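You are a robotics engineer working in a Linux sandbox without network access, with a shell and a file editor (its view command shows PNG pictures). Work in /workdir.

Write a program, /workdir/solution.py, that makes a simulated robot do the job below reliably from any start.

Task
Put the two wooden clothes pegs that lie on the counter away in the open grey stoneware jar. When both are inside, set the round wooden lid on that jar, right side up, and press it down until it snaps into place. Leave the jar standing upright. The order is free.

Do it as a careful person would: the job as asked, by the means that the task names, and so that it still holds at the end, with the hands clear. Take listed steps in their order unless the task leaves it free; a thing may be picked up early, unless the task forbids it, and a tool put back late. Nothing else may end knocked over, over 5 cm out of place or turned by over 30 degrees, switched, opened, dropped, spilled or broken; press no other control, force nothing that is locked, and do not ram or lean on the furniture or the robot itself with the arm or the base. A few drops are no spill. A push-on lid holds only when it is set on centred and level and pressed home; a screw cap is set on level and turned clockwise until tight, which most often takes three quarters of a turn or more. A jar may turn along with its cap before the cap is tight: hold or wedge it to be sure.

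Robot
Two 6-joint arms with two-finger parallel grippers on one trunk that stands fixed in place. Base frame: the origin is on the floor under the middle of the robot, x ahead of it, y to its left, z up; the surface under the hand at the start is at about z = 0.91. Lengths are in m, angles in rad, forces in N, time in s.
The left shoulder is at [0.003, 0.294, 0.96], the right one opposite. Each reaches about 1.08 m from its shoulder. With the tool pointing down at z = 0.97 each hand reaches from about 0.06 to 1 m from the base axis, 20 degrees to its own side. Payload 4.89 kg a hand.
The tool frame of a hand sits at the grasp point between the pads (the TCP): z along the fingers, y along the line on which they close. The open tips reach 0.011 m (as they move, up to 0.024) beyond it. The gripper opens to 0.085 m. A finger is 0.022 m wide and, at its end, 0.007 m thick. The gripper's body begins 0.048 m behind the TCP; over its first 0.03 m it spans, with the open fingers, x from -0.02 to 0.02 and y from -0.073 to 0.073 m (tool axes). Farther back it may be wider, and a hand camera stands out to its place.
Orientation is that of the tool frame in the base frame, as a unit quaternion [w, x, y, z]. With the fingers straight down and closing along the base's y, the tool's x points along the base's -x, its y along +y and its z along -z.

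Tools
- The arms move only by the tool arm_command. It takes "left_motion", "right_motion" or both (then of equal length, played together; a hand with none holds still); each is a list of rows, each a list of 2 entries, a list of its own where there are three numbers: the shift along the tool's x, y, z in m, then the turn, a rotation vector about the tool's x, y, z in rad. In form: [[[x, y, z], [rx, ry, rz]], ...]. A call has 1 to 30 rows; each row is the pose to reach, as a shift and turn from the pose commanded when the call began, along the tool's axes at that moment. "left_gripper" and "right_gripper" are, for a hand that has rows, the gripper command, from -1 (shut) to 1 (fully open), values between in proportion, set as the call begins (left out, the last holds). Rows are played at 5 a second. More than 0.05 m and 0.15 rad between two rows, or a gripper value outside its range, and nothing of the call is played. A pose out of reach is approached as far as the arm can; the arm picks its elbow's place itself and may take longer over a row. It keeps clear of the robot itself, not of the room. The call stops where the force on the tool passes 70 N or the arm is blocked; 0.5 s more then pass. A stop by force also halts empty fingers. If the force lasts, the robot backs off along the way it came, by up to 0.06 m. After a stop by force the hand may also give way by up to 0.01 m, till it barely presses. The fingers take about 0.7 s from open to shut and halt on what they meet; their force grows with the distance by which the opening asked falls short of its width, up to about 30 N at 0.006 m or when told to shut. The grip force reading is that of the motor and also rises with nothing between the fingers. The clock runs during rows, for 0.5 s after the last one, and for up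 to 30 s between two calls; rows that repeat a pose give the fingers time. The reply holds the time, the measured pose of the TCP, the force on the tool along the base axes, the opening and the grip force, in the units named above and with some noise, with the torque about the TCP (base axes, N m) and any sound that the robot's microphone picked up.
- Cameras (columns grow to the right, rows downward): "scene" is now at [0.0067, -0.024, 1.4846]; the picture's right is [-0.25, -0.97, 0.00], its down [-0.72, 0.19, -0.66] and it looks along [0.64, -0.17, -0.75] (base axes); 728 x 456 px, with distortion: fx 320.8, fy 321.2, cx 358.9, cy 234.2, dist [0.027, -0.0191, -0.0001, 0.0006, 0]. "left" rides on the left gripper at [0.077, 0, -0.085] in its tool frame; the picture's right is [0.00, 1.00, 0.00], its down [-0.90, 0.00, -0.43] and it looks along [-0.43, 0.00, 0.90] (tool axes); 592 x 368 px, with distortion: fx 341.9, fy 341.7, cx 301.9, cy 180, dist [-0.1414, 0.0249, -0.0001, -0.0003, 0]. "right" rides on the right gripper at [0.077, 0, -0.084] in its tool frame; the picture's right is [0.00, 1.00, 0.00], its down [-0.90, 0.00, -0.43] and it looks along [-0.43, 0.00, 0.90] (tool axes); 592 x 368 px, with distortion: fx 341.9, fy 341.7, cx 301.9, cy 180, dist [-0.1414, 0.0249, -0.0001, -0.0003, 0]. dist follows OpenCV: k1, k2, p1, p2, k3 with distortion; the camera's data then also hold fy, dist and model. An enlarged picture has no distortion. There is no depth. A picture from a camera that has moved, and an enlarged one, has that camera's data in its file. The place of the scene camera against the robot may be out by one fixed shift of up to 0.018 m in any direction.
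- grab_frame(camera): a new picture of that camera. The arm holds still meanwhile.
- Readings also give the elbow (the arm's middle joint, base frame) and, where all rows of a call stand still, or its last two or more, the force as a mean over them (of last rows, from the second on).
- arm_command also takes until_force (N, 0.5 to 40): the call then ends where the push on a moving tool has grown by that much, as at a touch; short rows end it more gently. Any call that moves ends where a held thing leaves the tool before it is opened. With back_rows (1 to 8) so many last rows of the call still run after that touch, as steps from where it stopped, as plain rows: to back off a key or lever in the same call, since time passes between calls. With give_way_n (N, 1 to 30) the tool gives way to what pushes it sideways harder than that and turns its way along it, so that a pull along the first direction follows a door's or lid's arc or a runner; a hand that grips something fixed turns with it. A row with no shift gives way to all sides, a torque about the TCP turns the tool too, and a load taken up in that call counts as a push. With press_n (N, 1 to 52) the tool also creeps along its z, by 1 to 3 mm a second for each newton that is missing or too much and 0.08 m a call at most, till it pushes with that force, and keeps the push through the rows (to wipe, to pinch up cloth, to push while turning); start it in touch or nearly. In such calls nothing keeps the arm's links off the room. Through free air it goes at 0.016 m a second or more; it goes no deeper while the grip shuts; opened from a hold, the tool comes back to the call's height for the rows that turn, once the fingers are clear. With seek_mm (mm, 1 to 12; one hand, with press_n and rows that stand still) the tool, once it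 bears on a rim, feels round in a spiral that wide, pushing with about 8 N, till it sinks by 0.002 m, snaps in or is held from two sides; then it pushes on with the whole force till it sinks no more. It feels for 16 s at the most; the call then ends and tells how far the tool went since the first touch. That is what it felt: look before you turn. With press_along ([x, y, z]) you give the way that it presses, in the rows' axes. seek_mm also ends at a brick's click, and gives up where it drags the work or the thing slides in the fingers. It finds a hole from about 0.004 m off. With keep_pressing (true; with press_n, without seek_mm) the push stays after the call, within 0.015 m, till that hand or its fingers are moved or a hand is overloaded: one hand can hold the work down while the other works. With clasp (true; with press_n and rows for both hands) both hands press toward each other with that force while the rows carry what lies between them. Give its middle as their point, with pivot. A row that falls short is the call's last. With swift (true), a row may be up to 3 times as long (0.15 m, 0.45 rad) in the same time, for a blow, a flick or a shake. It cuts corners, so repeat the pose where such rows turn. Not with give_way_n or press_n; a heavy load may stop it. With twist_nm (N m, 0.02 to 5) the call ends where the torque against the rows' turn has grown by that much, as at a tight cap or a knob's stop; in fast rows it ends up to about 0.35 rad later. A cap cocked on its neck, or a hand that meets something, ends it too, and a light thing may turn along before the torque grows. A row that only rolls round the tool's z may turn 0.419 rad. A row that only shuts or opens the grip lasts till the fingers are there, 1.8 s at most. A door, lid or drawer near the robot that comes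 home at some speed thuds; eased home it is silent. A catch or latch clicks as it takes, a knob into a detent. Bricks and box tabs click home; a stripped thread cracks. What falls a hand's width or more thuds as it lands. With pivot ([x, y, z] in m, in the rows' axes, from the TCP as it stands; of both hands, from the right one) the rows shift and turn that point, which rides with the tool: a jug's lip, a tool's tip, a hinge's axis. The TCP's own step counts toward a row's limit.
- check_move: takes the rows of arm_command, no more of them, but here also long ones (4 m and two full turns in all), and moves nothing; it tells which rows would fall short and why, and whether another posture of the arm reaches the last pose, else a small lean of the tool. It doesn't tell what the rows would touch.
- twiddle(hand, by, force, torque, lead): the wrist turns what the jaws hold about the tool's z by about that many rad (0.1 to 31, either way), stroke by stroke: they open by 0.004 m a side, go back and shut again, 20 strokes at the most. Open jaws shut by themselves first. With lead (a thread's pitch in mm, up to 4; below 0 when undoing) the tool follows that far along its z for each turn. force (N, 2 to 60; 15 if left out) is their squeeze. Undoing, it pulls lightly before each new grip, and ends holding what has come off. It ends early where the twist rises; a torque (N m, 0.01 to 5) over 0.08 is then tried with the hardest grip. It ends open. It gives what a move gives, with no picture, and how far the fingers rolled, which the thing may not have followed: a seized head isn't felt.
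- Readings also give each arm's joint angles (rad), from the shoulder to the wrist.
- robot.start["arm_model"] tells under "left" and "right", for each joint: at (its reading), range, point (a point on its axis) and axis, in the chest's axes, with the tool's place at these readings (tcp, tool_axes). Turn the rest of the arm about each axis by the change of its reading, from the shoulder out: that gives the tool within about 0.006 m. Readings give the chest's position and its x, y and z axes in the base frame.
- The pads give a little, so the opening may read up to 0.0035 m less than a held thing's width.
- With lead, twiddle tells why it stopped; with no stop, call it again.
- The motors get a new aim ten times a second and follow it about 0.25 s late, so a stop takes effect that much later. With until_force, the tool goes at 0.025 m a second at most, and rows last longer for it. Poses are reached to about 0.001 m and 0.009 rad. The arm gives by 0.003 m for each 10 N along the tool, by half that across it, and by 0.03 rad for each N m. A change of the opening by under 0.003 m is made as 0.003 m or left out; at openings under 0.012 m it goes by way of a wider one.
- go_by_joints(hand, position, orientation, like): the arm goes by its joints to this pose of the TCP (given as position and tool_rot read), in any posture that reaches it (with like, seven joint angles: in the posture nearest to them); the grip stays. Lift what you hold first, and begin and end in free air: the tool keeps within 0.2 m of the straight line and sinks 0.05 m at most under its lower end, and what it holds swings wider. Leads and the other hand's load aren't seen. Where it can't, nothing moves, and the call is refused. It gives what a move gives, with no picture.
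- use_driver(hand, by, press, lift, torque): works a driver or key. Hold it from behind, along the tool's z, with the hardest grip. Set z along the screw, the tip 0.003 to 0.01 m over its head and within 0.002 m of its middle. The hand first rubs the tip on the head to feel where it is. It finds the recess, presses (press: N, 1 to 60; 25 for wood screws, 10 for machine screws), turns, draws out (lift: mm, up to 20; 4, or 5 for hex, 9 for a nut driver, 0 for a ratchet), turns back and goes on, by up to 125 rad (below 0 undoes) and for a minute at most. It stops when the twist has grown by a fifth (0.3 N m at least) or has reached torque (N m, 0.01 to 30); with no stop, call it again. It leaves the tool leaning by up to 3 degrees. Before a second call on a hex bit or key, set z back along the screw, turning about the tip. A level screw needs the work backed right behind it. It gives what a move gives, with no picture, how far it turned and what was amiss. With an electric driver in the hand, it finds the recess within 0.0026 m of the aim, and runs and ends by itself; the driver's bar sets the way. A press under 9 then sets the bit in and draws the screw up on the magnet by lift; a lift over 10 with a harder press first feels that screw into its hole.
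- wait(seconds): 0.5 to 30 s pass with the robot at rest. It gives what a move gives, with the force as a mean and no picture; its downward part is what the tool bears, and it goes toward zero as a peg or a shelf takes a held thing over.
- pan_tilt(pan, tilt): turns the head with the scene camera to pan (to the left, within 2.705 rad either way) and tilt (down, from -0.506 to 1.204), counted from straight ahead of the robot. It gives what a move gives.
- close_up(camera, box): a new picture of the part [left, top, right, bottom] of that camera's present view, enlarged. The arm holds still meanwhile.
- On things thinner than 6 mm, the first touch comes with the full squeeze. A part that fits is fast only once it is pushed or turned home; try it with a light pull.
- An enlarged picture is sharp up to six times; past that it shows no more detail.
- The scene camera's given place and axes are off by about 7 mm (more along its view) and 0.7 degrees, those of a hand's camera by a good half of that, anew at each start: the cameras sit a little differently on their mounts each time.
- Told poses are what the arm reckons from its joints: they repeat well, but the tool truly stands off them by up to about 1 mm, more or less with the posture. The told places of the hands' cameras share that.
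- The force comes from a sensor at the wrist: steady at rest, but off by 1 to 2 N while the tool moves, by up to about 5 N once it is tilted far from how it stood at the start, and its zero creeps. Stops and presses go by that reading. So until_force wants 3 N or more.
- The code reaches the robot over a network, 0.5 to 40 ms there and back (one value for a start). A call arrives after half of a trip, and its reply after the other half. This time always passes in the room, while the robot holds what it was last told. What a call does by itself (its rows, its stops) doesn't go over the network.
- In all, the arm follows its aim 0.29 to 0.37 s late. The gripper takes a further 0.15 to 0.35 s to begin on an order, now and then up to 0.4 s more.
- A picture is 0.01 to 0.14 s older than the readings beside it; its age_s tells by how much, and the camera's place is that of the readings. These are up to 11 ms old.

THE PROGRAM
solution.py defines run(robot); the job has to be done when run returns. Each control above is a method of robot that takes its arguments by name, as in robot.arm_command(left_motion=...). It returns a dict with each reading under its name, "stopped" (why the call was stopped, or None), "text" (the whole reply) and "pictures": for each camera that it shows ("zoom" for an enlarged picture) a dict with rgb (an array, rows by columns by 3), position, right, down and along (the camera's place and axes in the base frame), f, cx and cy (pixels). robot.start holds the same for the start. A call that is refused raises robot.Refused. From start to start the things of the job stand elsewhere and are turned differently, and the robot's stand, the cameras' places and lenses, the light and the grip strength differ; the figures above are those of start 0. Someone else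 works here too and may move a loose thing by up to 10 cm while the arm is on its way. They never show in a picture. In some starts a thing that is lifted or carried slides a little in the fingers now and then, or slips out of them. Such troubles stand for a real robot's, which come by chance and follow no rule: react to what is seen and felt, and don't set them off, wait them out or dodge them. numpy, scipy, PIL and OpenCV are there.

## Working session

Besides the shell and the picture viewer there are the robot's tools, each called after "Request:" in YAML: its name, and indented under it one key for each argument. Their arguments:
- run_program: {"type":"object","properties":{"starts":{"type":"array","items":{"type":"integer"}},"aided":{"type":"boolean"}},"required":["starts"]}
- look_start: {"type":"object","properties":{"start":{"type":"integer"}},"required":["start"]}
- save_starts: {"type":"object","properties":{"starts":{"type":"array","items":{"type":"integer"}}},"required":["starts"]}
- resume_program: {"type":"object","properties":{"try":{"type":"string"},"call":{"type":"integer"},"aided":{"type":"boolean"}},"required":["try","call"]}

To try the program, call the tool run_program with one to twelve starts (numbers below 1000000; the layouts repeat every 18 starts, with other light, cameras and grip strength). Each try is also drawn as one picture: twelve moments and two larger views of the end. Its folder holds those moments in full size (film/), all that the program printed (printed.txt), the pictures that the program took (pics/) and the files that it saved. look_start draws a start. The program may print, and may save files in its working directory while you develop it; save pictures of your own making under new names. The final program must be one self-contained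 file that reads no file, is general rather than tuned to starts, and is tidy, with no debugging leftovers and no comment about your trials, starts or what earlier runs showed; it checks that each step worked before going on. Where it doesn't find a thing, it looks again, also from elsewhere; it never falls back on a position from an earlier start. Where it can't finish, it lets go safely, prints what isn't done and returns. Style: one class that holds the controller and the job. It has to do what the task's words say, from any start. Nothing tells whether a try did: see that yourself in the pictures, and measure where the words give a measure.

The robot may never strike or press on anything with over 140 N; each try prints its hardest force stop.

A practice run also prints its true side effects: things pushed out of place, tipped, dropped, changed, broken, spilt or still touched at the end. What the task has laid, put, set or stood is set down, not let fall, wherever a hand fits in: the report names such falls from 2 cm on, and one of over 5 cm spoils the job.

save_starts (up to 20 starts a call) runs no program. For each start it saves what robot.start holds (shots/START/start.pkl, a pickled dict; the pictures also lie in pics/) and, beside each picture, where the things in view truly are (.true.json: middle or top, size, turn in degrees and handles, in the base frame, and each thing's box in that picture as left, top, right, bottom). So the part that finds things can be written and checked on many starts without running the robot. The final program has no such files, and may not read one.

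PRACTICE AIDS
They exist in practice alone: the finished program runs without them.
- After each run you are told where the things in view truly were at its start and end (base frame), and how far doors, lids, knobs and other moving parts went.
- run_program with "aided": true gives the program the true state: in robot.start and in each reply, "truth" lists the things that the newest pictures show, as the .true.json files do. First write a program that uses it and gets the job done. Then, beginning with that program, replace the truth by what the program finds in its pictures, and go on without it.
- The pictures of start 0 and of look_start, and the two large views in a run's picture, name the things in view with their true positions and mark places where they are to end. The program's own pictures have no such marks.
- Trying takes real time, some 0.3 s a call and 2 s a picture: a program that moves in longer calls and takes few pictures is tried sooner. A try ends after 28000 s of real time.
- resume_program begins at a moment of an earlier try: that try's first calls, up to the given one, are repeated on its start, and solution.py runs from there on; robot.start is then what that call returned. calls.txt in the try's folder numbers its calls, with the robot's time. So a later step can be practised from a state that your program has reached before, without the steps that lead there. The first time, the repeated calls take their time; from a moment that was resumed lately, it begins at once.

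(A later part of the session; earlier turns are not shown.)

View /workdir/v/m0.png

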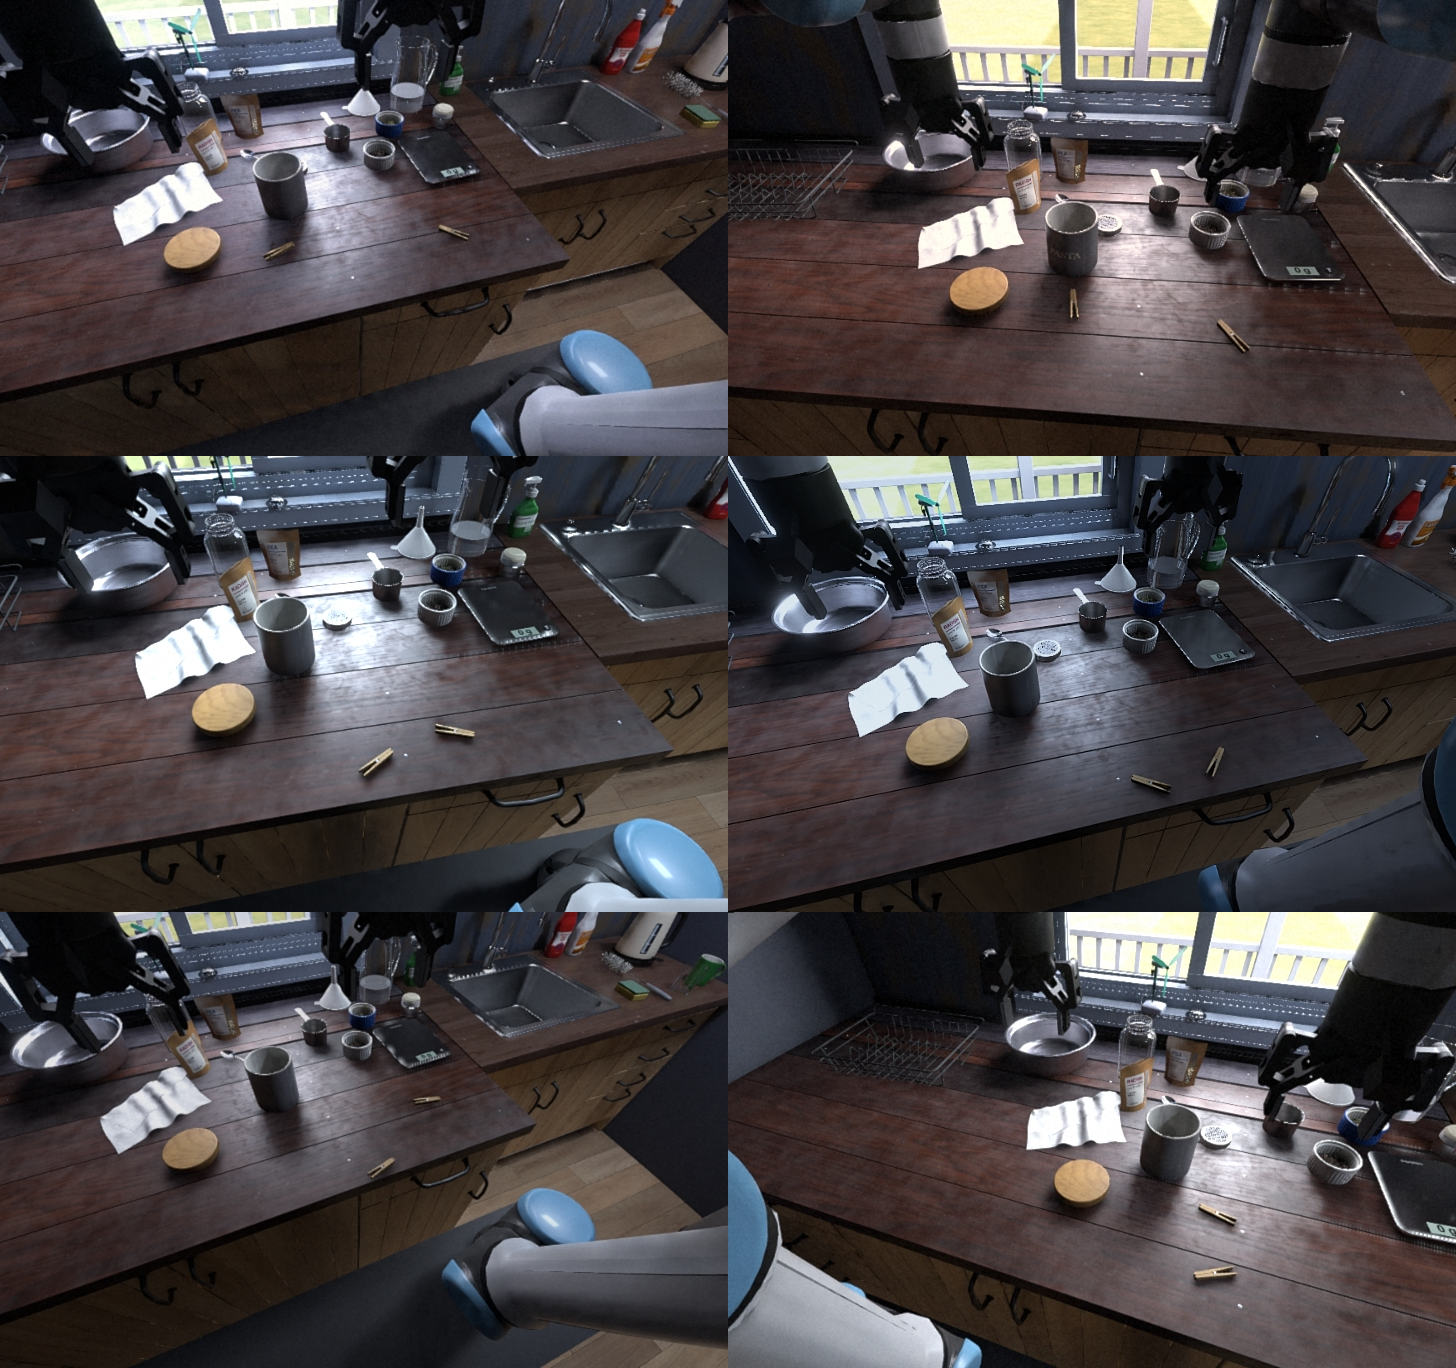

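View /workdir/v/m1.png

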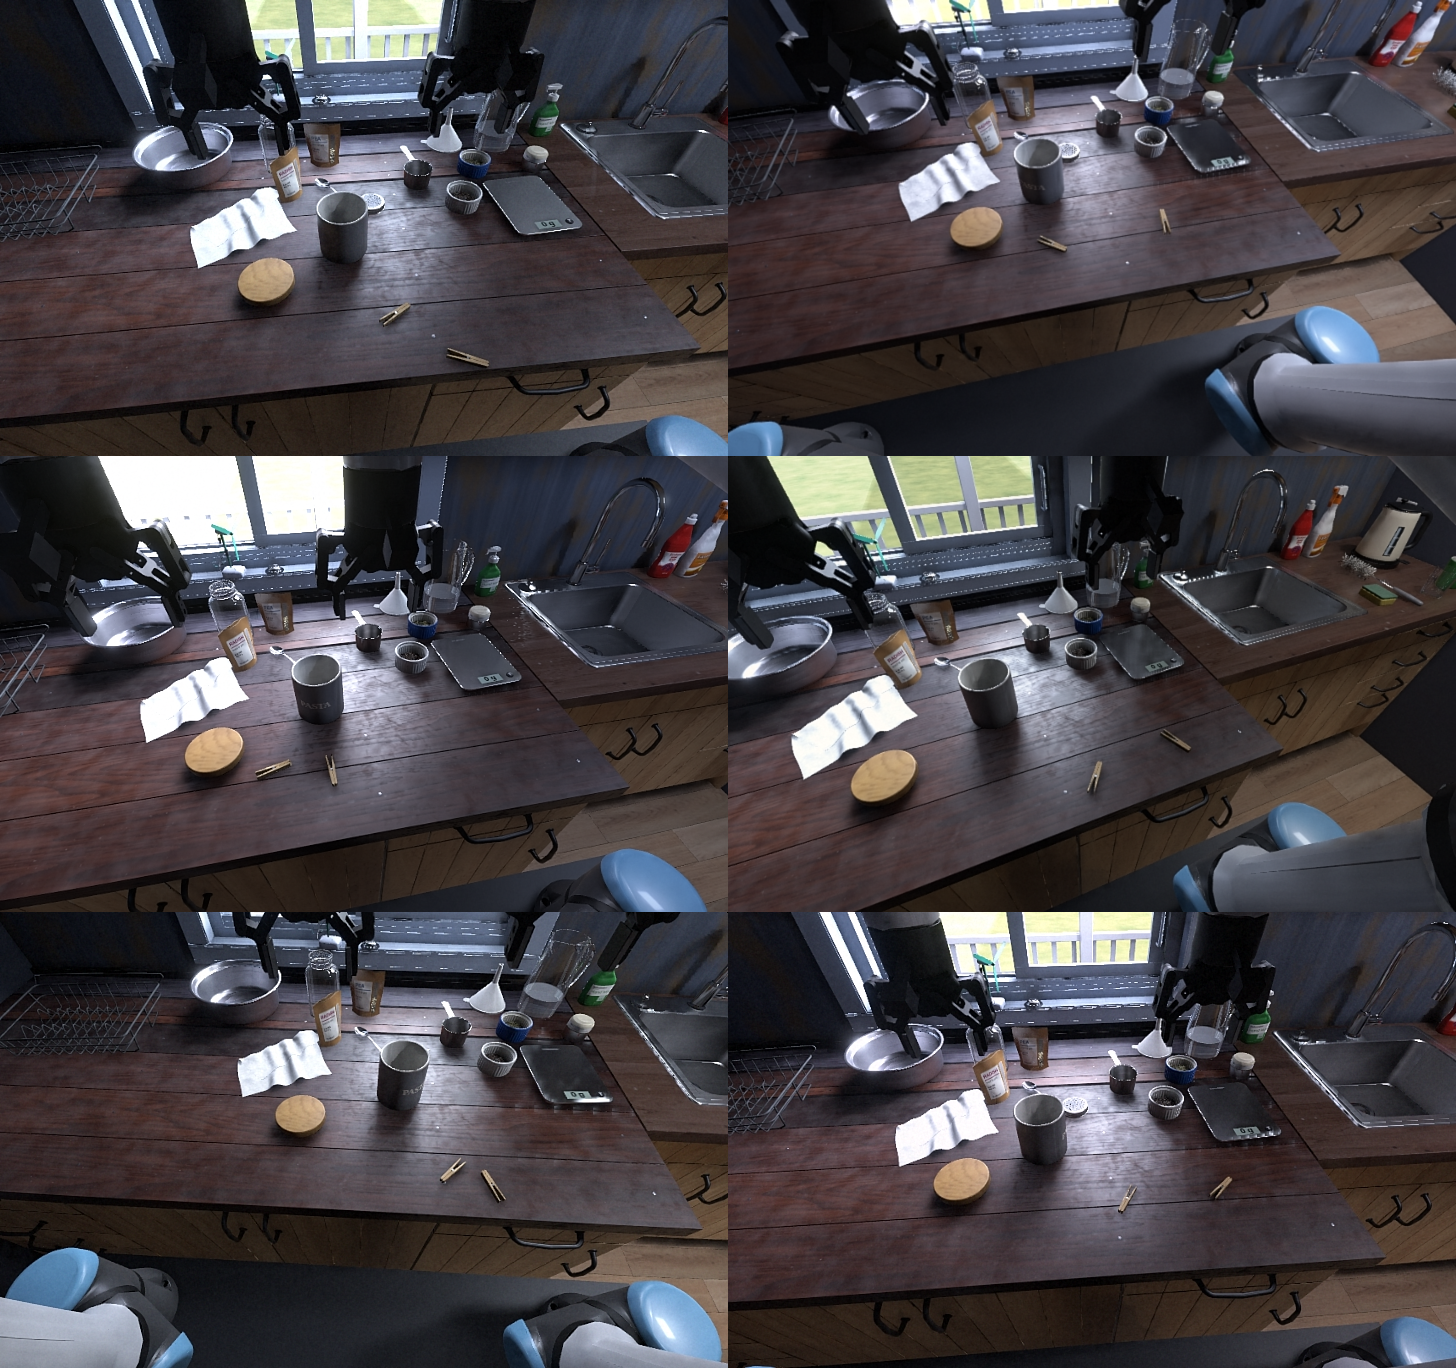

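View /workdir/v/m2.png

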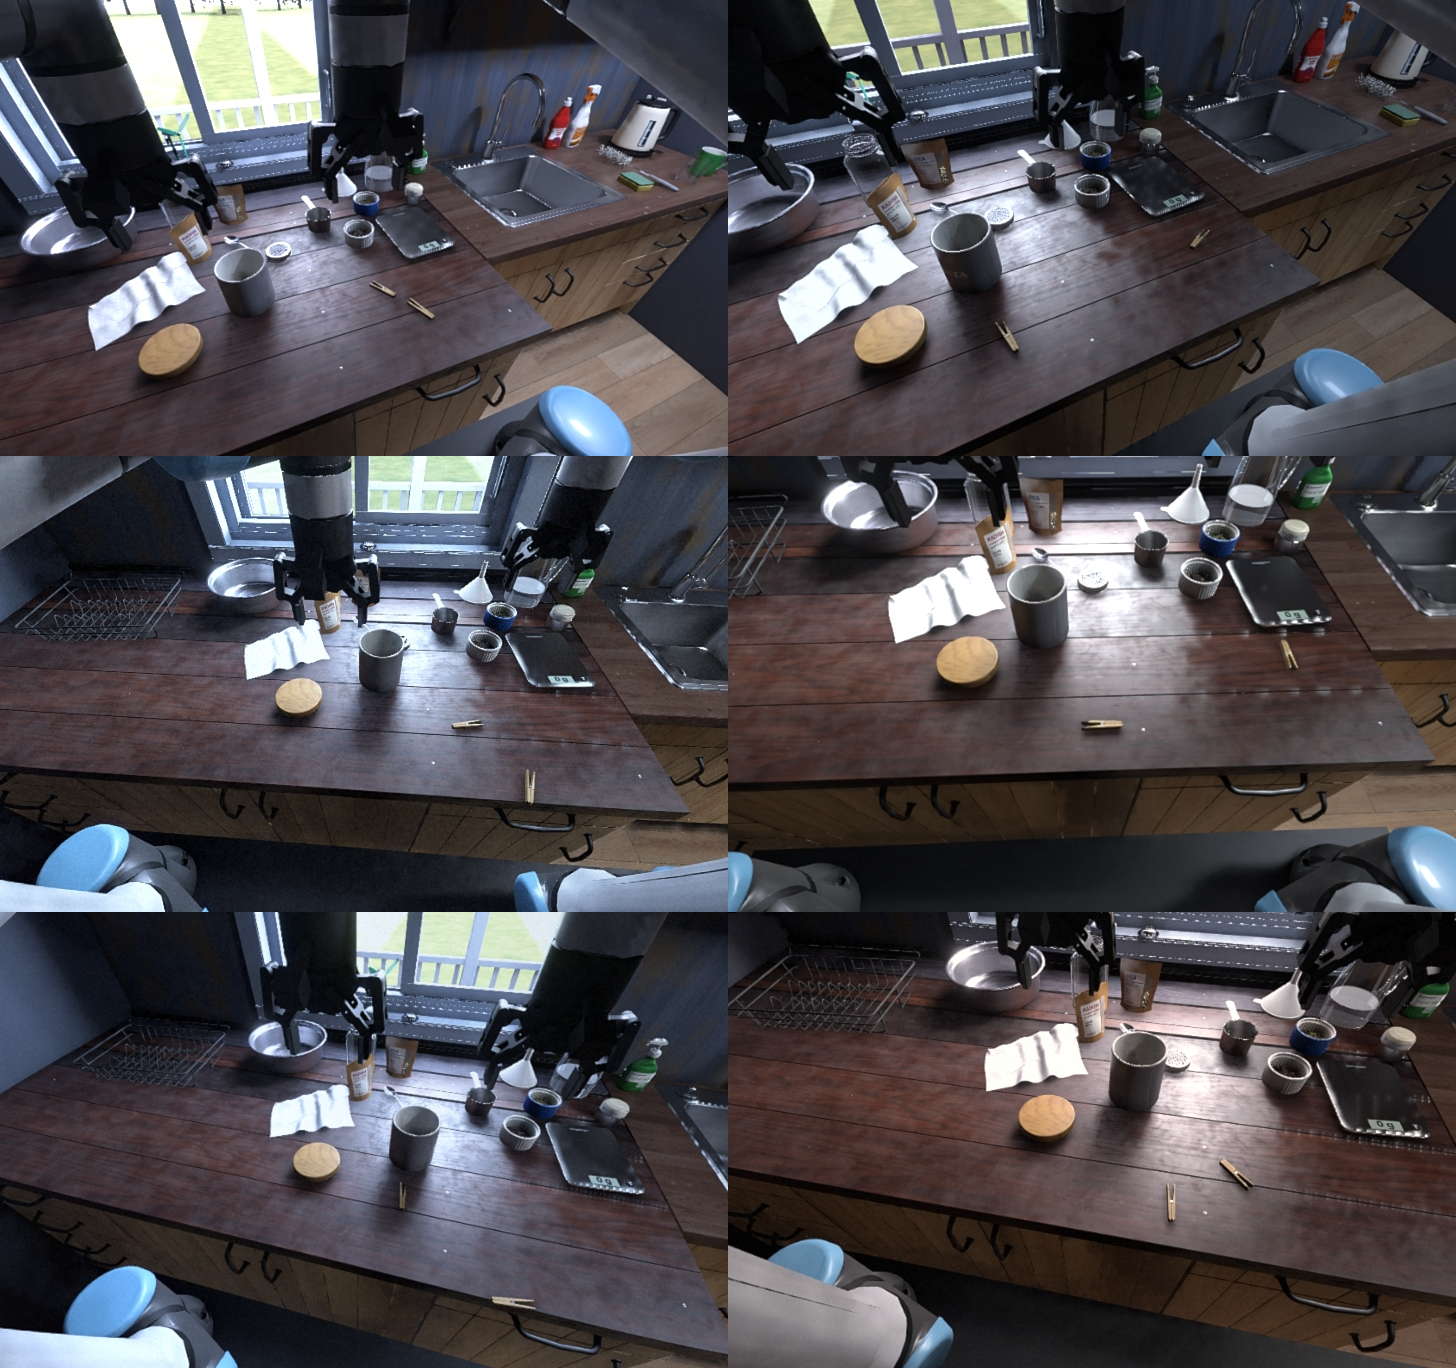

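```bash
cd /workdir; python3 -c "
import json,pickle
for i in range(18):
    d=pickle.load(open(f'shots/{i}/start.pkl','rb'))
    print('---',i,d['left_position'],d['right_position'],d['head pan, tilt'],d['chest position'],d['left_tool_rot'],d['right_tool_rot'])
    seen=set()
    for c in ('scene','left','right'):
        for t in json.load(open(f'shots/{i}/pics/000_{c}.true.json'))['things']:
            k=(t['name'],tuple(t.get('centre',[])))
            if k in seen or 'leg' in t['name']: continue
            seen.add(k); t.pop('box'); print('  ',c,t)
"; python3 -m pip list 2>/dev/null; python3 --version; ls $(python3 -c "import site;print(site.getsitepackages()[0])")
```

```text
--- 0 [0.3644, 0.1339, 1.2715] [0.3436, -0.1811, 1.3285] [-0.253, 0.846] [-0.0, 0.0001, 0.96] [0.0, 0.0, 1.0, 0.0] [0.0, 0.0, 1.0, 0.001]
   scene {'name': 'clothes peg', 'centre': [0.465, 0.02, 0.915], 'size': [0.072, 0.007, 0.01], 'yaw': -70.0, 'tilt': 0, 'foot_top_z': [0.91, 0.92]}
   scene {'name': 'clothes peg', 'centre': [0.424, -0.381, 0.915], 'size': [0.072, 0.007, 0.01], 'yaw': 47.0, 'tilt': 0, 'foot_top_z': [0.91, 0.92]}
   scene {'name': 'stoneware jar', 'centre': [0.618, -0.01, 0.971], 'size': [0.111, 0.111, 0.122], 'yaw': 55.0, 'tilt': 0, 'foot_top_z': [0.91, 1.032]}
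   scene {'name': 'lid', 'centre': [0.51, 0.2, 0.924], 'size': [0.115, 0.115, 0.027], 'yaw': -90.0, 'tilt': 0, 'foot_top_z': [0.91, 0.937]}
--- 1 [0.5055, 0.2418, 1.2235] [0.4382, -0.1817, 1.2225] [0.086, 0.705] [-0.0002, -0.0001, 0.9601] [0.0, -0.003, 1.0, 0.0] [-0.001, 0.0, 1.0, 0.0]
   scene {'name': 'clothes peg', 'centre': [0.501, 0.055, 0.915], 'size': [0.072, 0.007, 0.01], 'yaw': 9.0, 'tilt': 0, 'foot_top_z': [0.91, 0.92]}
   scene {'name': 'clothes peg', 'centre': [0.45, -0.24, 0.915], 'size': [0.072, 0.007, 0.01], 'yaw': 31.0, 'tilt': 0, 'foot_top_z': [0.91, 0.92]}
   scene {'name': 'stoneware jar', 'centre': [0.63, 0.074, 0.971], 'size': [0.111, 0.111, 0.122], 'yaw': -102.0, 'tilt': 0, 'foot_top_z': [0.91, 1.032]}
   scene {'name': 'lid', 'centre': [0.51, 0.25, 0.924], 'size': [0.115, 0.115, 0.027], 'yaw': -90.0, 'tilt': 0, 'foot_top_z': [0.91, 0.937]}
   scene {'name': 'rag', 'centre': [0.718, 0.332, 0.915], 'corners': [[0.855, 0.281, 0.912], [0.708, 0.455, 0.917], [0.575, 0.409, 0.911], [0.674, 0.195, 0.911]], 'top_z': 0.929, 'own_corners': [[0.575, 0.409, 0.911], [0.674, 0.195, 0.911], [0.825, 0.239, 0.924], [0.636, 0.381, 0.914]], 'lies_open': 0.61}
   scene {'name': 'radish seed pouch', 'centre': [0.82, 0.214, 0.973], 'corners': [[0.857, 0.186, 1.016], [0.784, 0.243, 1.028], [0.784, 0.243, 1.016], [0.857, 0.185, 1.038]], 'top_z': 1.041}
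   scene {'name': 'radish seed dish', 'centre': [0.73, -0.24, 0.933], 'size': [0.09, 0.088, 0.046], 'yaw': -90.0, 'tilt': 0, 'foot_top_z': [0.91, 0.956]}
--- 2 [0.3631, 0.1364, 1.2762] [0.3474, -0.1728, 1.3255] [-0.182, 0.873] [0.0001, -0.0, 0.96] [0.0, 0.0, 1.0, 0.0] [0.0, 0.0, 1.0, 0.001]
   scene {'name': 'clothes peg', 'centre': [0.338, -0.27, 0.915], 'size': [0.072, 0.007, 0.01], 'yaw': -112.0, 'tilt': 0, 'foot_top_z': [0.91, 0.92]}
   scene {'name': 'clothes peg', 'centre': [0.302, -0.118, 0.915], 'size': [0.072, 0.007, 0.01], 'yaw': -60.0, 'tilt': 0, 'foot_top_z': [0.91, 0.92]}
   scene {'name': 'stoneware jar', 'centre': [0.594, 0.02, 0.971], 'size': [0.111, 0.111, 0.122], 'yaw': 91.0, 'tilt': 0, 'foot_top_z': [0.91, 1.032]}
   scene {'name': 'lid', 'centre': [0.46, 0.15, 0.924], 'size': [0.115, 0.115, 0.027], 'yaw': -90.0, 'tilt': 0, 'foot_top_z': [0.91, 0.937]}
--- 3 [0.4482, 0.1551, 1.2426] [0.478, -0.2926, 1.2608] [-0.232, 0.796] [0.0, 0.0001, 0.9601] [-0.001, -0.001, 1.0, 0.0] [0.0, 0.001, 1.0, 0.001]
   scene {'name': 'clothes peg', 'centre': [0.298, -0.362, 0.915], 'size': [0.072, 0.007, 0.01], 'yaw': -47.0, 'tilt': 0, 'foot_top_z': [0.91, 0.92]}
   scene {'name': 'clothes peg', 'centre': [0.289, -0.225, 0.915], 'size': [0.072, 0.007, 0.01], 'yaw': 56.0, 'tilt': 0, 'foot_top_z': [0.91, 0.92]}
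   scene {'name': 'stoneware jar', 'centre': [0.558, -0.006, 0.971], 'size': [0.111, 0.111, 0.122], 'yaw': 100.0, 'tilt': 0, 'foot_top_z': [0.91, 1.032]}
   scene {'name': 'lid', 'centre': [0.46, 0.15, 0.924], 'size': [0.115, 0.115, 0.027], 'yaw': -90.0, 'tilt': 0, 'foot_top_z': [0.91, 0.937]}
   scene {'name': 'radish seed dish', 'centre': [0.68, -0.34, 0.933], 'size': [0.09, 0.088, 0.046], 'yaw': -90.0, 'tilt': 0, 'foot_top_z': [0.91, 0.956]}
   scene {'name': 'rag', 'centre': [0.668, 0.232, 0.915], 'corners': [[0.806, 0.18, 0.912], [0.658, 0.354, 0.917], [0.525, 0.309, 0.911], [0.624, 0.095, 0.911]], 'top_z': 0.929, 'own_corners': [[0.525, 0.309, 0.911], [0.624, 0.095, 0.911], [0.775, 0.139, 0.924], [0.586, 0.281, 0.914]], 'lies_open': 0.61}
   scene {'name': 'radish seed pouch', 'centre': [0.77, 0.114, 0.973], 'corners': [[0.807, 0.086, 1.016], [0.734, 0.143, 1.028], [0.734, 0.143, 1.016], [0.807, 0.085, 1.038]], 'top_z': 1.041}
   scene {'name': 'kitchen scale', 'centre': [0.65, -0.51, 0.919], 'size': [0.17, 0.22, 0.018], 'yaw': -86.0, 'tilt': 0, 'foot_top_z': [0.91, 0.928]}
   scene {'name': 'kitchen scale tare button', 'centre': [0.568, -0.571, 0.929], 'handles': [[0.568, -0.571, 0.931]], 'moves': 'slides', 'axis': [0.0, 0.0, -1.0], 'now': -0.0, 'shut_open': [0.0, 0.002]}
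   scene {'name': 'mesh lid', 'centre': [0.7, -0.1, 0.919], 'size': [0.073, 0.073, 0.018], 'yaw': -90.0, 'tilt': 0, 'foot_top_z': [0.91, 0.927]}
--- 4 [0.38, 0.0771, 1.2752] [0.3247, -0.2118, 1.3069] [-0.393, 0.927] [0.0002, 0.0002, 0.9602] [-0.001, -0.001, 1.0, -0.001] [0.0, 0.0, 1.0, 0.0]
   scene {'name': 'clothes peg', 'centre': [0.456, -0.43, 0.915], 'size': [0.072, 0.007, 0.01], 'yaw': -102.0, 'tilt': 0, 'foot_top_z': [0.91, 0.92]}
   scene {'name': 'clothes peg', 'centre': [0.308, -0.231, 0.915], 'size': [0.072, 0.007, 0.01], 'yaw': -74.0, 'tilt': 0, 'foot_top_z': [0.91, 0.92]}
   scene {'name': 'stoneware jar', 'centre': [0.621, -0.069, 0.971], 'size': [0.111, 0.111, 0.122], 'yaw': 151.0, 'tilt': 0, 'foot_top_z': [0.91, 1.032]}
   scene {'name': 'lid', 'centre': [0.51, 0.15, 0.924], 'size': [0.115, 0.115, 0.027], 'yaw': -90.0, 'tilt': 0, 'foot_top_z': [0.91, 0.937]}
--- 5 [0.4843, 0.2821, 1.2494] [0.3734, -0.1058, 1.2478] [0.332, 0.78] [-0.0, -0.0001, 0.96] [0.0, 0.0, 1.0, 0.001] [0.0, 0.0, 1.0, 0.0]
   scene {'name': 'clothes peg', 'centre': [0.482, -0.072, 0.915], 'size': [0.072, 0.007, 0.01], 'yaw': 76.0, 'tilt': 0, 'foot_top_z': [0.91, 0.92]}
   scene {'name': 'clothes peg', 'centre': [0.355, -0.074, 0.915], 'size': [0.072, 0.007, 0.01], 'yaw': 117.0, 'tilt': 0, 'foot_top_z': [0.91, 0.92]}
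   scene {'name': 'stoneware jar', 'centre': [0.588, 0.049, 0.971], 'size': [0.111, 0.111, 0.122], 'yaw': 90.0, 'tilt': 0, 'foot_top_z': [0.91, 1.032]}
   scene {'name': 'lid', 'centre': [0.46, 0.2, 0.924], 'size': [0.115, 0.115, 0.027], 'yaw': -90.0, 'tilt': 0, 'foot_top_z': [0.91, 0.937]}
   scene {'name': 'rag', 'centre': [0.668, 0.282, 0.915], 'corners': [[0.805, 0.231, 0.912], [0.658, 0.405, 0.917], [0.525, 0.359, 0.911], [0.624, 0.145, 0.911]], 'top_z': 0.929, 'own_corners': [[0.525, 0.359, 0.911], [0.624, 0.145, 0.911], [0.775, 0.189, 0.924], [0.586, 0.331, 0.914]], 'lies_open': 0.61}
   scene {'name': 'radish seed pouch', 'centre': [0.77, 0.164, 0.973], 'corners': [[0.807, 0.136, 1.016], [0.734, 0.193, 1.028], [0.734, 0.193, 1.016], [0.807, 0.135, 1.038]], 'top_z': 1.041}
--- 6 [0.3746, 0.1008, 1.2912] [0.4324, -0.1956, 1.2703] [-0.096, 0.78] [0.0002, -0.0001, 0.9599] [0.0, 0.0, 1.0, 0.0] [-0.001, 0.0, 1.0, -0.001]
   scene {'name': 'clothes peg', 'centre': [0.36, -0.109, 0.915], 'size': [0.072, 0.007, 0.01], 'yaw': -60.0, 'tilt': 0, 'foot_top_z': [0.91, 0.92]}
   scene {'name': 'clothes peg', 'centre': [0.257, -0.216, 0.915], 'size': [0.072, 0.007, 0.01], 'yaw': -114.0, 'tilt': 0, 'foot_top_z': [0.91, 0.92]}
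   scene {'name': 'stoneware jar', 'centre': [0.558, -0.018, 0.971], 'size': [0.111, 0.111, 0.122], 'yaw': 31.0, 'tilt': 0, 'foot_top_z': [0.91, 1.032]}
   scene {'name': 'lid', 'centre': [0.46, 0.15, 0.924], 'size': [0.115, 0.115, 0.027], 'yaw': -90.0, 'tilt': 0, 'foot_top_z': [0.91, 0.937]}
   scene {'name': 'radish seed dish', 'centre': [0.68, -0.34, 0.933], 'size': [0.09, 0.088, 0.046], 'yaw': -90.0, 'tilt': 0, 'foot_top_z': [0.91, 0.956]}
   scene {'name': 'mesh lid', 'centre': [0.7, -0.1, 0.919], 'size': [0.073, 0.073, 0.018], 'yaw': -90.0, 'tilt': 0, 'foot_top_z': [0.91, 0.927]}
--- 7 [0.3626, 0.1405, 1.2675] [0.3385, -0.1895, 1.3316] [-0.204, 0.935] [-0.0001, -0.0, 0.96] [0.0, 0.001, 1.0, 0.0] [-0.001, 0.0, 1.0, 0.0]
   scene {'name': 'clothes peg', 'centre': [0.386, -0.013, 0.915], 'size': [0.072, 0.007, 0.01], 'yaw': -127.0, 'tilt': 0, 'foot_top_z': [0.91, 0.92]}
   scene {'name': 'clothes peg', 'centre': [0.403, -0.293, 0.915], 'size': [0.072, 0.007, 0.01], 'yaw': -8.0, 'tilt': 0, 'foot_top_z': [0.91, 0.92]}
   scene {'name': 'stoneware jar', 'centre': [0.571, -0.014, 0.971], 'size': [0.111, 0.111, 0.122], 'yaw': -122.0, 'tilt': 0, 'foot_top_z': [0.91, 1.032]}
   scene {'name': 'lid', 'centre': [0.46, 0.15, 0.924], 'size': [0.115, 0.115, 0.027], 'yaw': -90.0, 'tilt': 0, 'foot_top_z': [0.91, 0.937]}
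--- 8 [0.3538, 0.1597, 1.3031] [0.37, -0.1181, 1.2811] [-0.168, 0.761] [-0.0001, 0.0001, 0.9599] [0.0, 0.001, 1.0, 0.0] [-0.001, 0.001, 1.0, -0.001]
   scene {'name': 'clothes peg', 'centre': [0.398, 0.08, 0.915], 'size': [0.072, 0.007, 0.01], 'yaw': -74.0, 'tilt': 0, 'foot_top_z': [0.91, 0.92]}
   scene {'name': 'clothes peg', 'centre': [0.378, -0.031, 0.915], 'size': [0.072, 0.007, 0.01], 'yaw': -176.0, 'tilt': 0, 'foot_top_z': [0.91, 0.92]}
   scene {'name': 'stoneware jar', 'centre': [0.56, -0.03, 0.971], 'size': [0.111, 0.111, 0.122], 'yaw': -104.0, 'tilt': 0, 'foot_top_z': [0.91, 1.032]}
   scene {'name': 'lid', 'centre': [0.46, 0.2, 0.924], 'size': [0.115, 0.115, 0.027], 'yaw': -90.0, 'tilt': 0, 'foot_top_z': [0.91, 0.937]}
--- 9 [0.3707, 0.115, 1.3088] [0.4003, -0.2542, 1.2904] [-0.367, 0.775] [-0.0001, 0.0, 0.96] [0.0, 0.0, 1.0, 0.0] [0.0, 0.0, 1.0, 0.0]
   scene {'name': 'clothes peg', 'centre': [0.316, -0.19, 0.915], 'size': [0.072, 0.007, 0.01], 'yaw': -38.0, 'tilt': 0, 'foot_top_z': [0.91, 0.92]}
   scene {'name': 'clothes peg', 'centre': [0.335, -0.383, 0.915], 'size': [0.072, 0.007, 0.01], 'yaw': -155.0, 'tilt': 0, 'foot_top_z': [0.91, 0.92]}
   scene {'name': 'stoneware jar', 'centre': [0.572, -0.028, 0.971], 'size': [0.111, 0.111, 0.122], 'yaw': 122.0, 'tilt': 0, 'foot_top_z': [0.91, 1.032]}
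   scene {'name': 'lid', 'centre': [0.46, 0.2, 0.924], 'size': [0.115, 0.115, 0.027], 'yaw': -90.0, 'tilt': 0, 'foot_top_z': [0.91, 0.937]}
--- 10 [0.3817, 0.0708, 1.2913] [0.3384, -0.1895, 1.3308] [0.047, 0.958] [0.0002, -0.0, 0.9601] [0.0, 0.0, 1.0, 0.0] [0.0, 0.0, 1.0, 0.0]
   scene {'name': 'clothes peg', 'centre': [0.341, -0.185, 0.915], 'size': [0.072, 0.007, 0.01], 'yaw': 135.0, 'tilt': 0, 'foot_top_z': [0.91, 0.92]}
   scene {'name': 'clothes peg', 'centre': [0.309, -0.268, 0.915], 'size': [0.072, 0.007, 0.01], 'yaw': 21.0, 'tilt': 0, 'foot_top_z': [0.91, 0.92]}
   scene {'name': 'stoneware jar', 'centre': [0.558, -0.081, 0.971], 'size': [0.111, 0.111, 0.122], 'yaw': -53.0, 'tilt': 0, 'foot_top_z': [0.91, 1.032]}
   scene {'name': 'lid', 'centre': [0.46, 0.15, 0.924], 'size': [0.115, 0.115, 0.027], 'yaw': -90.0, 'tilt': 0, 'foot_top_z': [0.91, 0.937]}
--- 11 [0.4393, 0.1778, 1.251] [0.4377, -0.1824, 1.2545] [-0.066, 0.813] [0.0001, 0.0, 0.9598] [0.0, 0.0, 1.0, -0.001] [0.0, 0.001, 1.0, 0.0]
   scene {'name': 'clothes peg', 'centre': [0.398, -0.094, 0.915], 'size': [0.072, 0.007, 0.01], 'yaw': 148.0, 'tilt': 0, 'foot_top_z': [0.91, 0.92]}
   scene {'name': 'clothes peg', 'centre': [0.407, -0.304, 0.915], 'size': [0.072, 0.007, 0.01], 'yaw': -50.0, 'tilt': 0, 'foot_top_z': [0.91, 0.92]}
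   scene {'name': 'stoneware jar', 'centre': [0.56, 0.079, 0.971], 'size': [0.111, 0.111, 0.122], 'yaw': 3.0, 'tilt': 0, 'foot_top_z': [0.91, 1.032]}
   scene {'name': 'lid', 'centre': [0.46, 0.25, 0.924], 'size': [0.115, 0.115, 0.027], 'yaw': -90.0, 'tilt': 0, 'foot_top_z': [0.91, 0.937]}
   scene {'name': 'radish seed dish', 'centre': [0.68, -0.24, 0.933], 'size': [0.09, 0.088, 0.046], 'yaw': -90.0, 'tilt': 0, 'foot_top_z': [0.91, 0.956]}
   scene {'name': 'rag', 'centre': [0.668, 0.332, 0.915], 'corners': [[0.806, 0.28, 0.912], [0.658, 0.454, 0.917], [0.525, 0.409, 0.911], [0.624, 0.195, 0.911]], 'top_z': 0.929, 'own_corners': [[0.525, 0.409, 0.911], [0.624, 0.195, 0.911], [0.775, 0.239, 0.924], [0.586, 0.381, 0.914]], 'lies_open': 0.61}
   scene {'name': 'radish seed pouch', 'centre': [0.77, 0.214, 0.973], 'corners': [[0.807, 0.186, 1.016], [0.734, 0.243, 1.028], [0.734, 0.243, 1.016], [0.807, 0.185, 1.038]], 'top_z': 1.041}
--- 12 [0.3796, 0.0801, 1.2646] [0.343, -0.1811, 1.2991] [-0.346, 0.667] [-0.0001, -0.0001, 0.9598] [0.0, 0.0, 1.0, 0.0] [0.0, 0.0, 1.0, 0.001]
   scene {'name': 'clothes peg', 'centre': [0.38, -0.337, 0.915], 'size': [0.072, 0.007, 0.01], 'yaw': -155.0, 'tilt': 0, 'foot_top_z': [0.91, 0.92]}
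   scene {'name': 'clothes peg', 'centre': [0.467, -0.277, 0.915], 'size': [0.072, 0.007, 0.01], 'yaw': -146.0, 'tilt': 0, 'foot_top_z': [0.91, 0.92]}
   scene {'name': 'stoneware jar', 'centre': [0.554, 0.036, 0.971], 'size': [0.111, 0.111, 0.122], 'yaw': 167.0, 'tilt': 0, 'foot_top_z': [0.91, 1.032]}
   scene {'name': 'lid', 'centre': [0.46, 0.2, 0.924], 'size': [0.115, 0.115, 0.027], 'yaw': -90.0, 'tilt': 0, 'foot_top_z': [0.91, 0.937]}
--- 13 [0.3824, 0.0659, 1.3009] [0.4208, -0.2181, 1.2489] [-0.421, 0.775] [-0.0001, 0.0, 0.96] [0.0, 0.0, 1.0, 0.0] [0.0, 0.0, 1.0, 0.0]
   scene {'name': 'clothes peg', 'centre': [0.379, -0.031, 0.915], 'size': [0.072, 0.007, 0.01], 'yaw': -169.0, 'tilt': 0, 'foot_top_z': [0.91, 0.92]}
   scene {'name': 'clothes peg', 'centre': [0.441, -0.494, 0.915], 'size': [0.072, 0.007, 0.01], 'yaw': 116.0, 'tilt': 0, 'foot_top_z': [0.91, 0.92]}
   scene {'name': 'stoneware jar', 'centre': [0.555, -0.012, 0.971], 'size': [0.111, 0.111, 0.122], 'yaw': -139.0, 'tilt': 0, 'foot_top_z': [0.91, 1.032]}
   scene {'name': 'lid', 'centre': [0.46, 0.15, 0.924], 'size': [0.115, 0.115, 0.027], 'yaw': -90.0, 'tilt': 0, 'foot_top_z': [0.91, 0.937]}
   scene {'name': 'radish seed dish', 'centre': [0.68, -0.34, 0.933], 'size': [0.09, 0.088, 0.046], 'yaw': -90.0, 'tilt': 0, 'foot_top_z': [0.91, 0.956]}
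   scene {'name': 'mesh lid', 'centre': [0.7, -0.1, 0.919], 'size': [0.073, 0.073, 0.018], 'yaw': -90.0, 'tilt': 0, 'foot_top_z': [0.91, 0.927]}
--- 14 [0.3785, 0.0858, 1.2235] [0.4971, -0.2597, 1.2232] [0.08, 0.848] [0.0001, 0.0001, 0.9599] [0.001, 0.0, 1.0, -0.001] [0.001, 0.001, 1.0, 0.0]
   scene {'name': 'clothes peg', 'centre': [0.417, -0.205, 0.915], 'size': [0.072, 0.007, 0.01], 'yaw': 101.0, 'tilt': 0, 'foot_top_z': [0.91, 0.92]}
   scene {'name': 'clothes peg', 'centre': [0.27, -0.302, 0.915], 'size': [0.072, 0.007, 0.01], 'yaw': 162.0, 'tilt': 0, 'foot_top_z': [0.91, 0.92]}
   scene {'name': 'stoneware jar', 'centre': [0.557, 0.002, 0.971], 'size': [0.111, 0.111, 0.122], 'yaw': 171.0, 'tilt': 0, 'foot_top_z': [0.91, 1.032]}
   scene {'name': 'lid', 'centre': [0.46, 0.2, 0.924], 'size': [0.115, 0.115, 0.027], 'yaw': -90.0, 'tilt': 0, 'foot_top_z': [0.91, 0.937]}
   scene {'name': 'radish seed dish', 'centre': [0.68, -0.29, 0.933], 'size': [0.09, 0.088, 0.046], 'yaw': -90.0, 'tilt': 0, 'foot_top_z': [0.91, 0.956]}
   scene {'name': 'kitchen scale', 'centre': [0.65, -0.46, 0.919], 'size': [0.17, 0.22, 0.018], 'yaw': -86.0, 'tilt': 0, 'foot_top_z': [0.91, 0.928]}
   scene {'name': 'kitchen scale tare button', 'centre': [0.568, -0.521, 0.929], 'handles': [[0.568, -0.521, 0.931]], 'moves': 'slides', 'axis': [0.0, 0.0, -1.0], 'now': -0.0, 'shut_open': [0.0, 0.002]}
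   scene {'name': 'mesh lid', 'centre': [0.7, -0.05, 0.919], 'size': [0.073, 0.073, 0.018], 'yaw': -90.0, 'tilt': 0, 'foot_top_z': [0.91, 0.927]}
   scene {'name': 'measuring cup', 'centre': [0.83, -0.185, 0.936], 'size': [0.165, 0.078, 0.052], 'yaw': 10.0, 'tilt': 0, 'foot_top_z': [0.91, 0.962], 'handles': [[0.878, -0.177, 0.96]]}
--- 15 [0.3699, 0.1156, 1.2696] [0.3487, -0.1711, 1.3336] [-0.04, 0.962] [0.0, -0.0001, 0.9599] [0.0, 0.0, 1.0, 0.0] [0.0, 0.001, 1.0, 0.001]
   scene {'name': 'clothes peg', 'centre': [0.317, -0.048, 0.915], 'size': [0.072, 0.007, 0.01], 'yaw': -90.0, 'tilt': 0, 'foot_top_z': [0.91, 0.92]}
   scene {'name': 'clothes peg', 'centre': [0.468, -0.431, 0.915], 'size': [0.072, 0.007, 0.01], 'yaw': -3.0, 'tilt': 0, 'foot_top_z': [0.91, 0.92]}
   scene {'name': 'stoneware jar', 'centre': [0.556, 0.063, 0.971], 'size': [0.111, 0.111, 0.122], 'yaw': 90.0, 'tilt': 0, 'foot_top_z': [0.91, 1.032]}
   scene {'name': 'lid', 'centre': [0.46, 0.2, 0.924], 'size': [0.115, 0.115, 0.027], 'yaw': -90.0, 'tilt': 0, 'foot_top_z': [0.91, 0.937]}
--- 16 [0.3537, 0.16, 1.2944] [0.3751, -0.0992, 1.2684] [0.243, 0.794] [-0.0, -0.0001, 0.9601] [0.0, 0.0, 1.0, 0.0] [0.0, 0.001, 1.0, 0.0]
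   scene {'name': 'clothes peg', 'centre': [0.418, 0.034, 0.915], 'size': [0.072, 0.007, 0.01], 'yaw': -175.0, 'tilt': 0, 'foot_top_z': [0.91, 0.92]}
   scene {'name': 'clothes peg', 'centre': [0.246, -0.188, 0.915], 'size': [0.072, 0.007, 0.01], 'yaw': 97.0, 'tilt': 0, 'foot_top_z': [0.91, 0.92]}
   scene {'name': 'stoneware jar', 'centre': [0.551, 0.029, 0.971], 'size': [0.111, 0.111, 0.122], 'yaw': 11.0, 'tilt': 0, 'foot_top_z': [0.91, 1.032]}
   scene {'name': 'lid', 'centre': [0.46, 0.25, 0.924], 'size': [0.115, 0.115, 0.027], 'yaw': -90.0, 'tilt': 0, 'foot_top_z': [0.91, 0.937]}
--- 17 [0.4496, 0.1518, 1.2232] [0.4298, -0.2, 1.2429] [0.195, 0.927] [0.0, -0.0, 0.9601] [0.001, 0.0, 1.0, 0.0] [0.0, 0.001, 1.0, 0.0]
   scene {'name': 'clothes peg', 'centre': [0.403, -0.177, 0.915], 'size': [0.072, 0.007, 0.01], 'yaw': 44.0, 'tilt': 0, 'foot_top_z': [0.91, 0.92]}
   scene {'name': 'clothes peg', 'centre': [0.318, -0.057, 0.915], 'size': [0.072, 0.007, 0.01], 'yaw': -177.0, 'tilt': 0, 'foot_top_z': [0.91, 0.92]}
   scene {'name': 'stoneware jar', 'centre': [0.58, 0.034, 0.971], 'size': [0.111, 0.111, 0.122], 'yaw': 161.0, 'tilt': 0, 'foot_top_z': [0.91, 1.032]}
   scene {'name': 'lid', 'centre': [0.46, 0.2, 0.924], 'size': [0.115, 0.115, 0.027], 'yaw': -90.0, 'tilt': 0, 'foot_top_z': [0.91, 0.937]}
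   scene {'name': 'rag', 'centre': [0.668, 0.282, 0.915], 'corners': [[0.806, 0.23, 0.912], [0.658, 0.404, 0.917], [0.525, 0.359, 0.911], [0.624, 0.145, 0.911]], 'top_z': 0.929, 'own_corners': [[0.525, 0.359, 0.911], [0.624, 0.145, 0.911], [0.775, 0.189, 0.924], [0.586, 0.331, 0.914]], 'lies_open': 0.61}
   scene {'name': 'radish seed pouch', 'centre': [0.77, 0.164, 0.973], 'corners': [[0.807, 0.136, 1.016], [0.734, 0.193, 1.028], [0.734, 0.193, 1.016], [0.807, 0.135, 1.038]], 'top_z': 1.041}
   scene {'name': 'radish seed dish', 'centre': [0.68, -0.29, 0.933], 'size': [0.09, 0.088, 0.046], 'yaw': -90.0, 'tilt': 0, 'foot_top_z': [0.91, 0.956]}
   scene {'name': 'mesh lid', 'centre': [0.7, -0.05, 0.919], 'size': [0.073, 0.073, 0.018], 'yaw': -90.0, 'tilt': 0, 'foot_top_z': [0.91, 0.927]}
Python 3.13.15
OpenGL
PIL
__pycache__
absl
absl_py-2.2.2.dist-info
etils
etils-1.12.0.dist-info
fsspec
fsspec-2024.12.0.dist-info
glfw
glfw-2.10.0.dist-info
importlib_resources
importlib_resources-6.4.4.dist-info
mujoco
mujoco-3.10.0.dist-info
mujoco.libs
numpy
numpy-2.3.5.dist-info
numpy.libs
pillow-12.3.0.dist-info
pillow.libs
pyopengl-3.1.10.dist-info
scipy
scipy-1.16.1.dist-info
scipy.libs
typing_extensions-4.15.0.dist-info
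typing_extensions.py
zipp
zipp-3.21.0.dist-info
```

```bash
cd /workdir; mkdir -p dev; cat > dev/base.py <<'EOF'
import numpy as np, cv2, pickle, time
from scipy.spatial.transform import Rotation as Rot, Slerp

DOWN = np.array([[-1.,0,0],[0,1,0],[0,0,-1]])
def rz(a): return Rot.from_rotvec([0,0,a]).as_matrix()
def rv(v): return Rot.from_rotvec(v).as_matrix()
class B:
    def __init__(s, robot):
        s.r=robot; s.last=robot.start; s.n=0; s.truth={}
        s.note(robot.start)
    def note(s,rep):
        if 'left_position' in rep: s.last=rep
        return rep
    def pose(s,h):
        q=s.last[h+'_tool_rot']
        return np.array(s.last[h+'_position']), Rot.from_quat([q[1],q[2],q[3],q[0]]).as_matrix()
    def rows(s,h,p,R,n):
        p0,R0=s.pose(h)
        d=R0.T@(np.array(p)-p0); w=Rot.from_matrix(R0.T@R).as_rotvec() if R is not None else np.zeros(3)
        return [[(d*k/n).tolist(),(w*k/n).tolist()] for k in range(1,n+1)]
    def count(s,h,p,R,step):
        p0,R0=s.pose(h)
        a=0 if R is None else Rot.from_matrix(R0.T@R).magnitude()
        return max(1,int(np.ceil(max(np.linalg.norm(np.array(p)-p0)/step,a/0.14))))
    def move(s,goals,step=0.04,grip={},hold=0,**kw):
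        while True:
            n=max(s.count(h,p,R,step) for h,(p,R) in goals.items())
            a={}
            for h,(p,R) in goals.items():
                rows=s.rows(h,p,R,n); a[h+'_motion']=(rows+[rows[-1]]*hold)[:30]
            for h,g in grip.items(): a[h+'_gripper']=g
            rep=s.note(s.r.arm_command(**a,**kw))
            if rep['stopped']: print('STOP',rep['stopped'])
            if n<=30 or rep['stopped']: return rep
    def go(s,h,p,R=None,g=None,**kw):
        return s.move({h:(p,R)},grip={} if g is None else {h:g},**kw)
    def grip(s,h,g,n=1):
        return s.note(s.r.arm_command(**{h+'_motion':[[[0,0,0],[0,0,0]]]*n,h+'_gripper':g}))
    def keep(s,name,rep):
        pickle.dump(dict(rep),open(name+'.pkl','wb')); return rep
    def look(s,c,name):
        return s.keep(name,s.note(s.r.grab_frame(camera=c)))
    def zoom(s,c,box,name):
        return s.keep(name,s.note(s.r.close_up(camera=c,box=[int(b) for b in box])))
    def show(s,h,t=''):
        l=s.last
        print(t,h,'t',l['clock'],l[h+'_position'],l[h+'_tool_rot'],'F',l[h+'_wrist_force'],'T',l[h+'_ft_torque'],'w',l[h+'_grip_width'],l[h+'_finger_force'])
def proj(pic,P):
    R=np.array([pic['right'],pic['down'],pic['along']]); X=(np.atleast_2d(P)-pic['position'])@R.T
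    K=np.array([[pic['f'],0,pic['cx']],[0,pic.get('fy',pic['f']),pic['cy']],[0,0,1]])
    return cv2.projectPoints(X,np.zeros(3),np.zeros(3),K,np.array(pic.get('dist',np.zeros(5)),float))[0][:,0]
EOF
cat > dev/e1.py <<'EOF'
def run(robot):
    b=B(robot)
    print(robot.start.keys()); print(robot.start['truth'])
    T=robot.start['truth']
    T=T['things'] if isinstance(T,dict) and 'things' in T else T
    lid=np.array([t for t in T if t['name']=='lid'][0]['centre'])
    jar=np.array([t for t in T if t['name']=='stoneware jar'][0]['centre'])
    pegs=[t for t in T if t['name']=='clothes peg']
    rep=b.grip('right',-1); print(rep.keys(), rep['text'], rep['pictures'].keys())
    rep=b.look('scene','s0'); print(rep.keys(),rep['text'])
    b.go('right',np.array(pegs[1]['centre'])+[0.03,0,0.10],DOWN,g=0)
    b.look('right','peg')
    # side view of the lid
    R=rz(-np.pi/2)@rv([0,-1.0,0])@rz(np.pi)@DOWN
    print(R)
    b.go('left',lid+[0.03,0,0.14],DOWN); b.show('left')
    b.look('left','lidtop')
    b.go('left',jar+[0.04,0,0.16],DOWN)
    b.look('left','jartop')
    b.go('left',[lid[0]-0.2,lid[1],1.13],DOWN)
    b.go('left',[lid[0]-0.2,lid[1],0.96],rv([0,-0.5,0])@DOWN); b.show('left')
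    rep=b.look('left','lidside')
    u,v=proj(rep['pictures']['left'],lid)[0]
    rep=b.zoom('left',[u-90,v-50,u+90,v+50],'lidsidez'); print({k:(v if k!='rgb' else v.shape) for k,v in rep['pictures']['zoom'].items()})
    b.go('left',[lid[0]-0.15,lid[1]+0.15,1.2],DOWN)
    b.go('right',[0.5,-0.05,1.35],DOWN,g=-0.72)
    b.note(robot.pan_tilt(pan=0,tilt=0.1))
    rep=b.look('scene','grip')
    u,v=proj(rep['pictures']['scene'],[0.5,-0.05,1.42])[0]
    b.zoom('scene',[u-110,v-75,u+110,v+75],'gripz');b.show('right')
    b.go('right',[0.5,-0.05,1.35],rz(np.pi/2)@DOWN)
    b.zoom('scene',[u-110,v-75,u+110,v+75],'gripz2');b.show('right')
    print(b.last['text'])
EOF
cat dev/base.py dev/e1.py > solution.py
```

```text
(no output)
```

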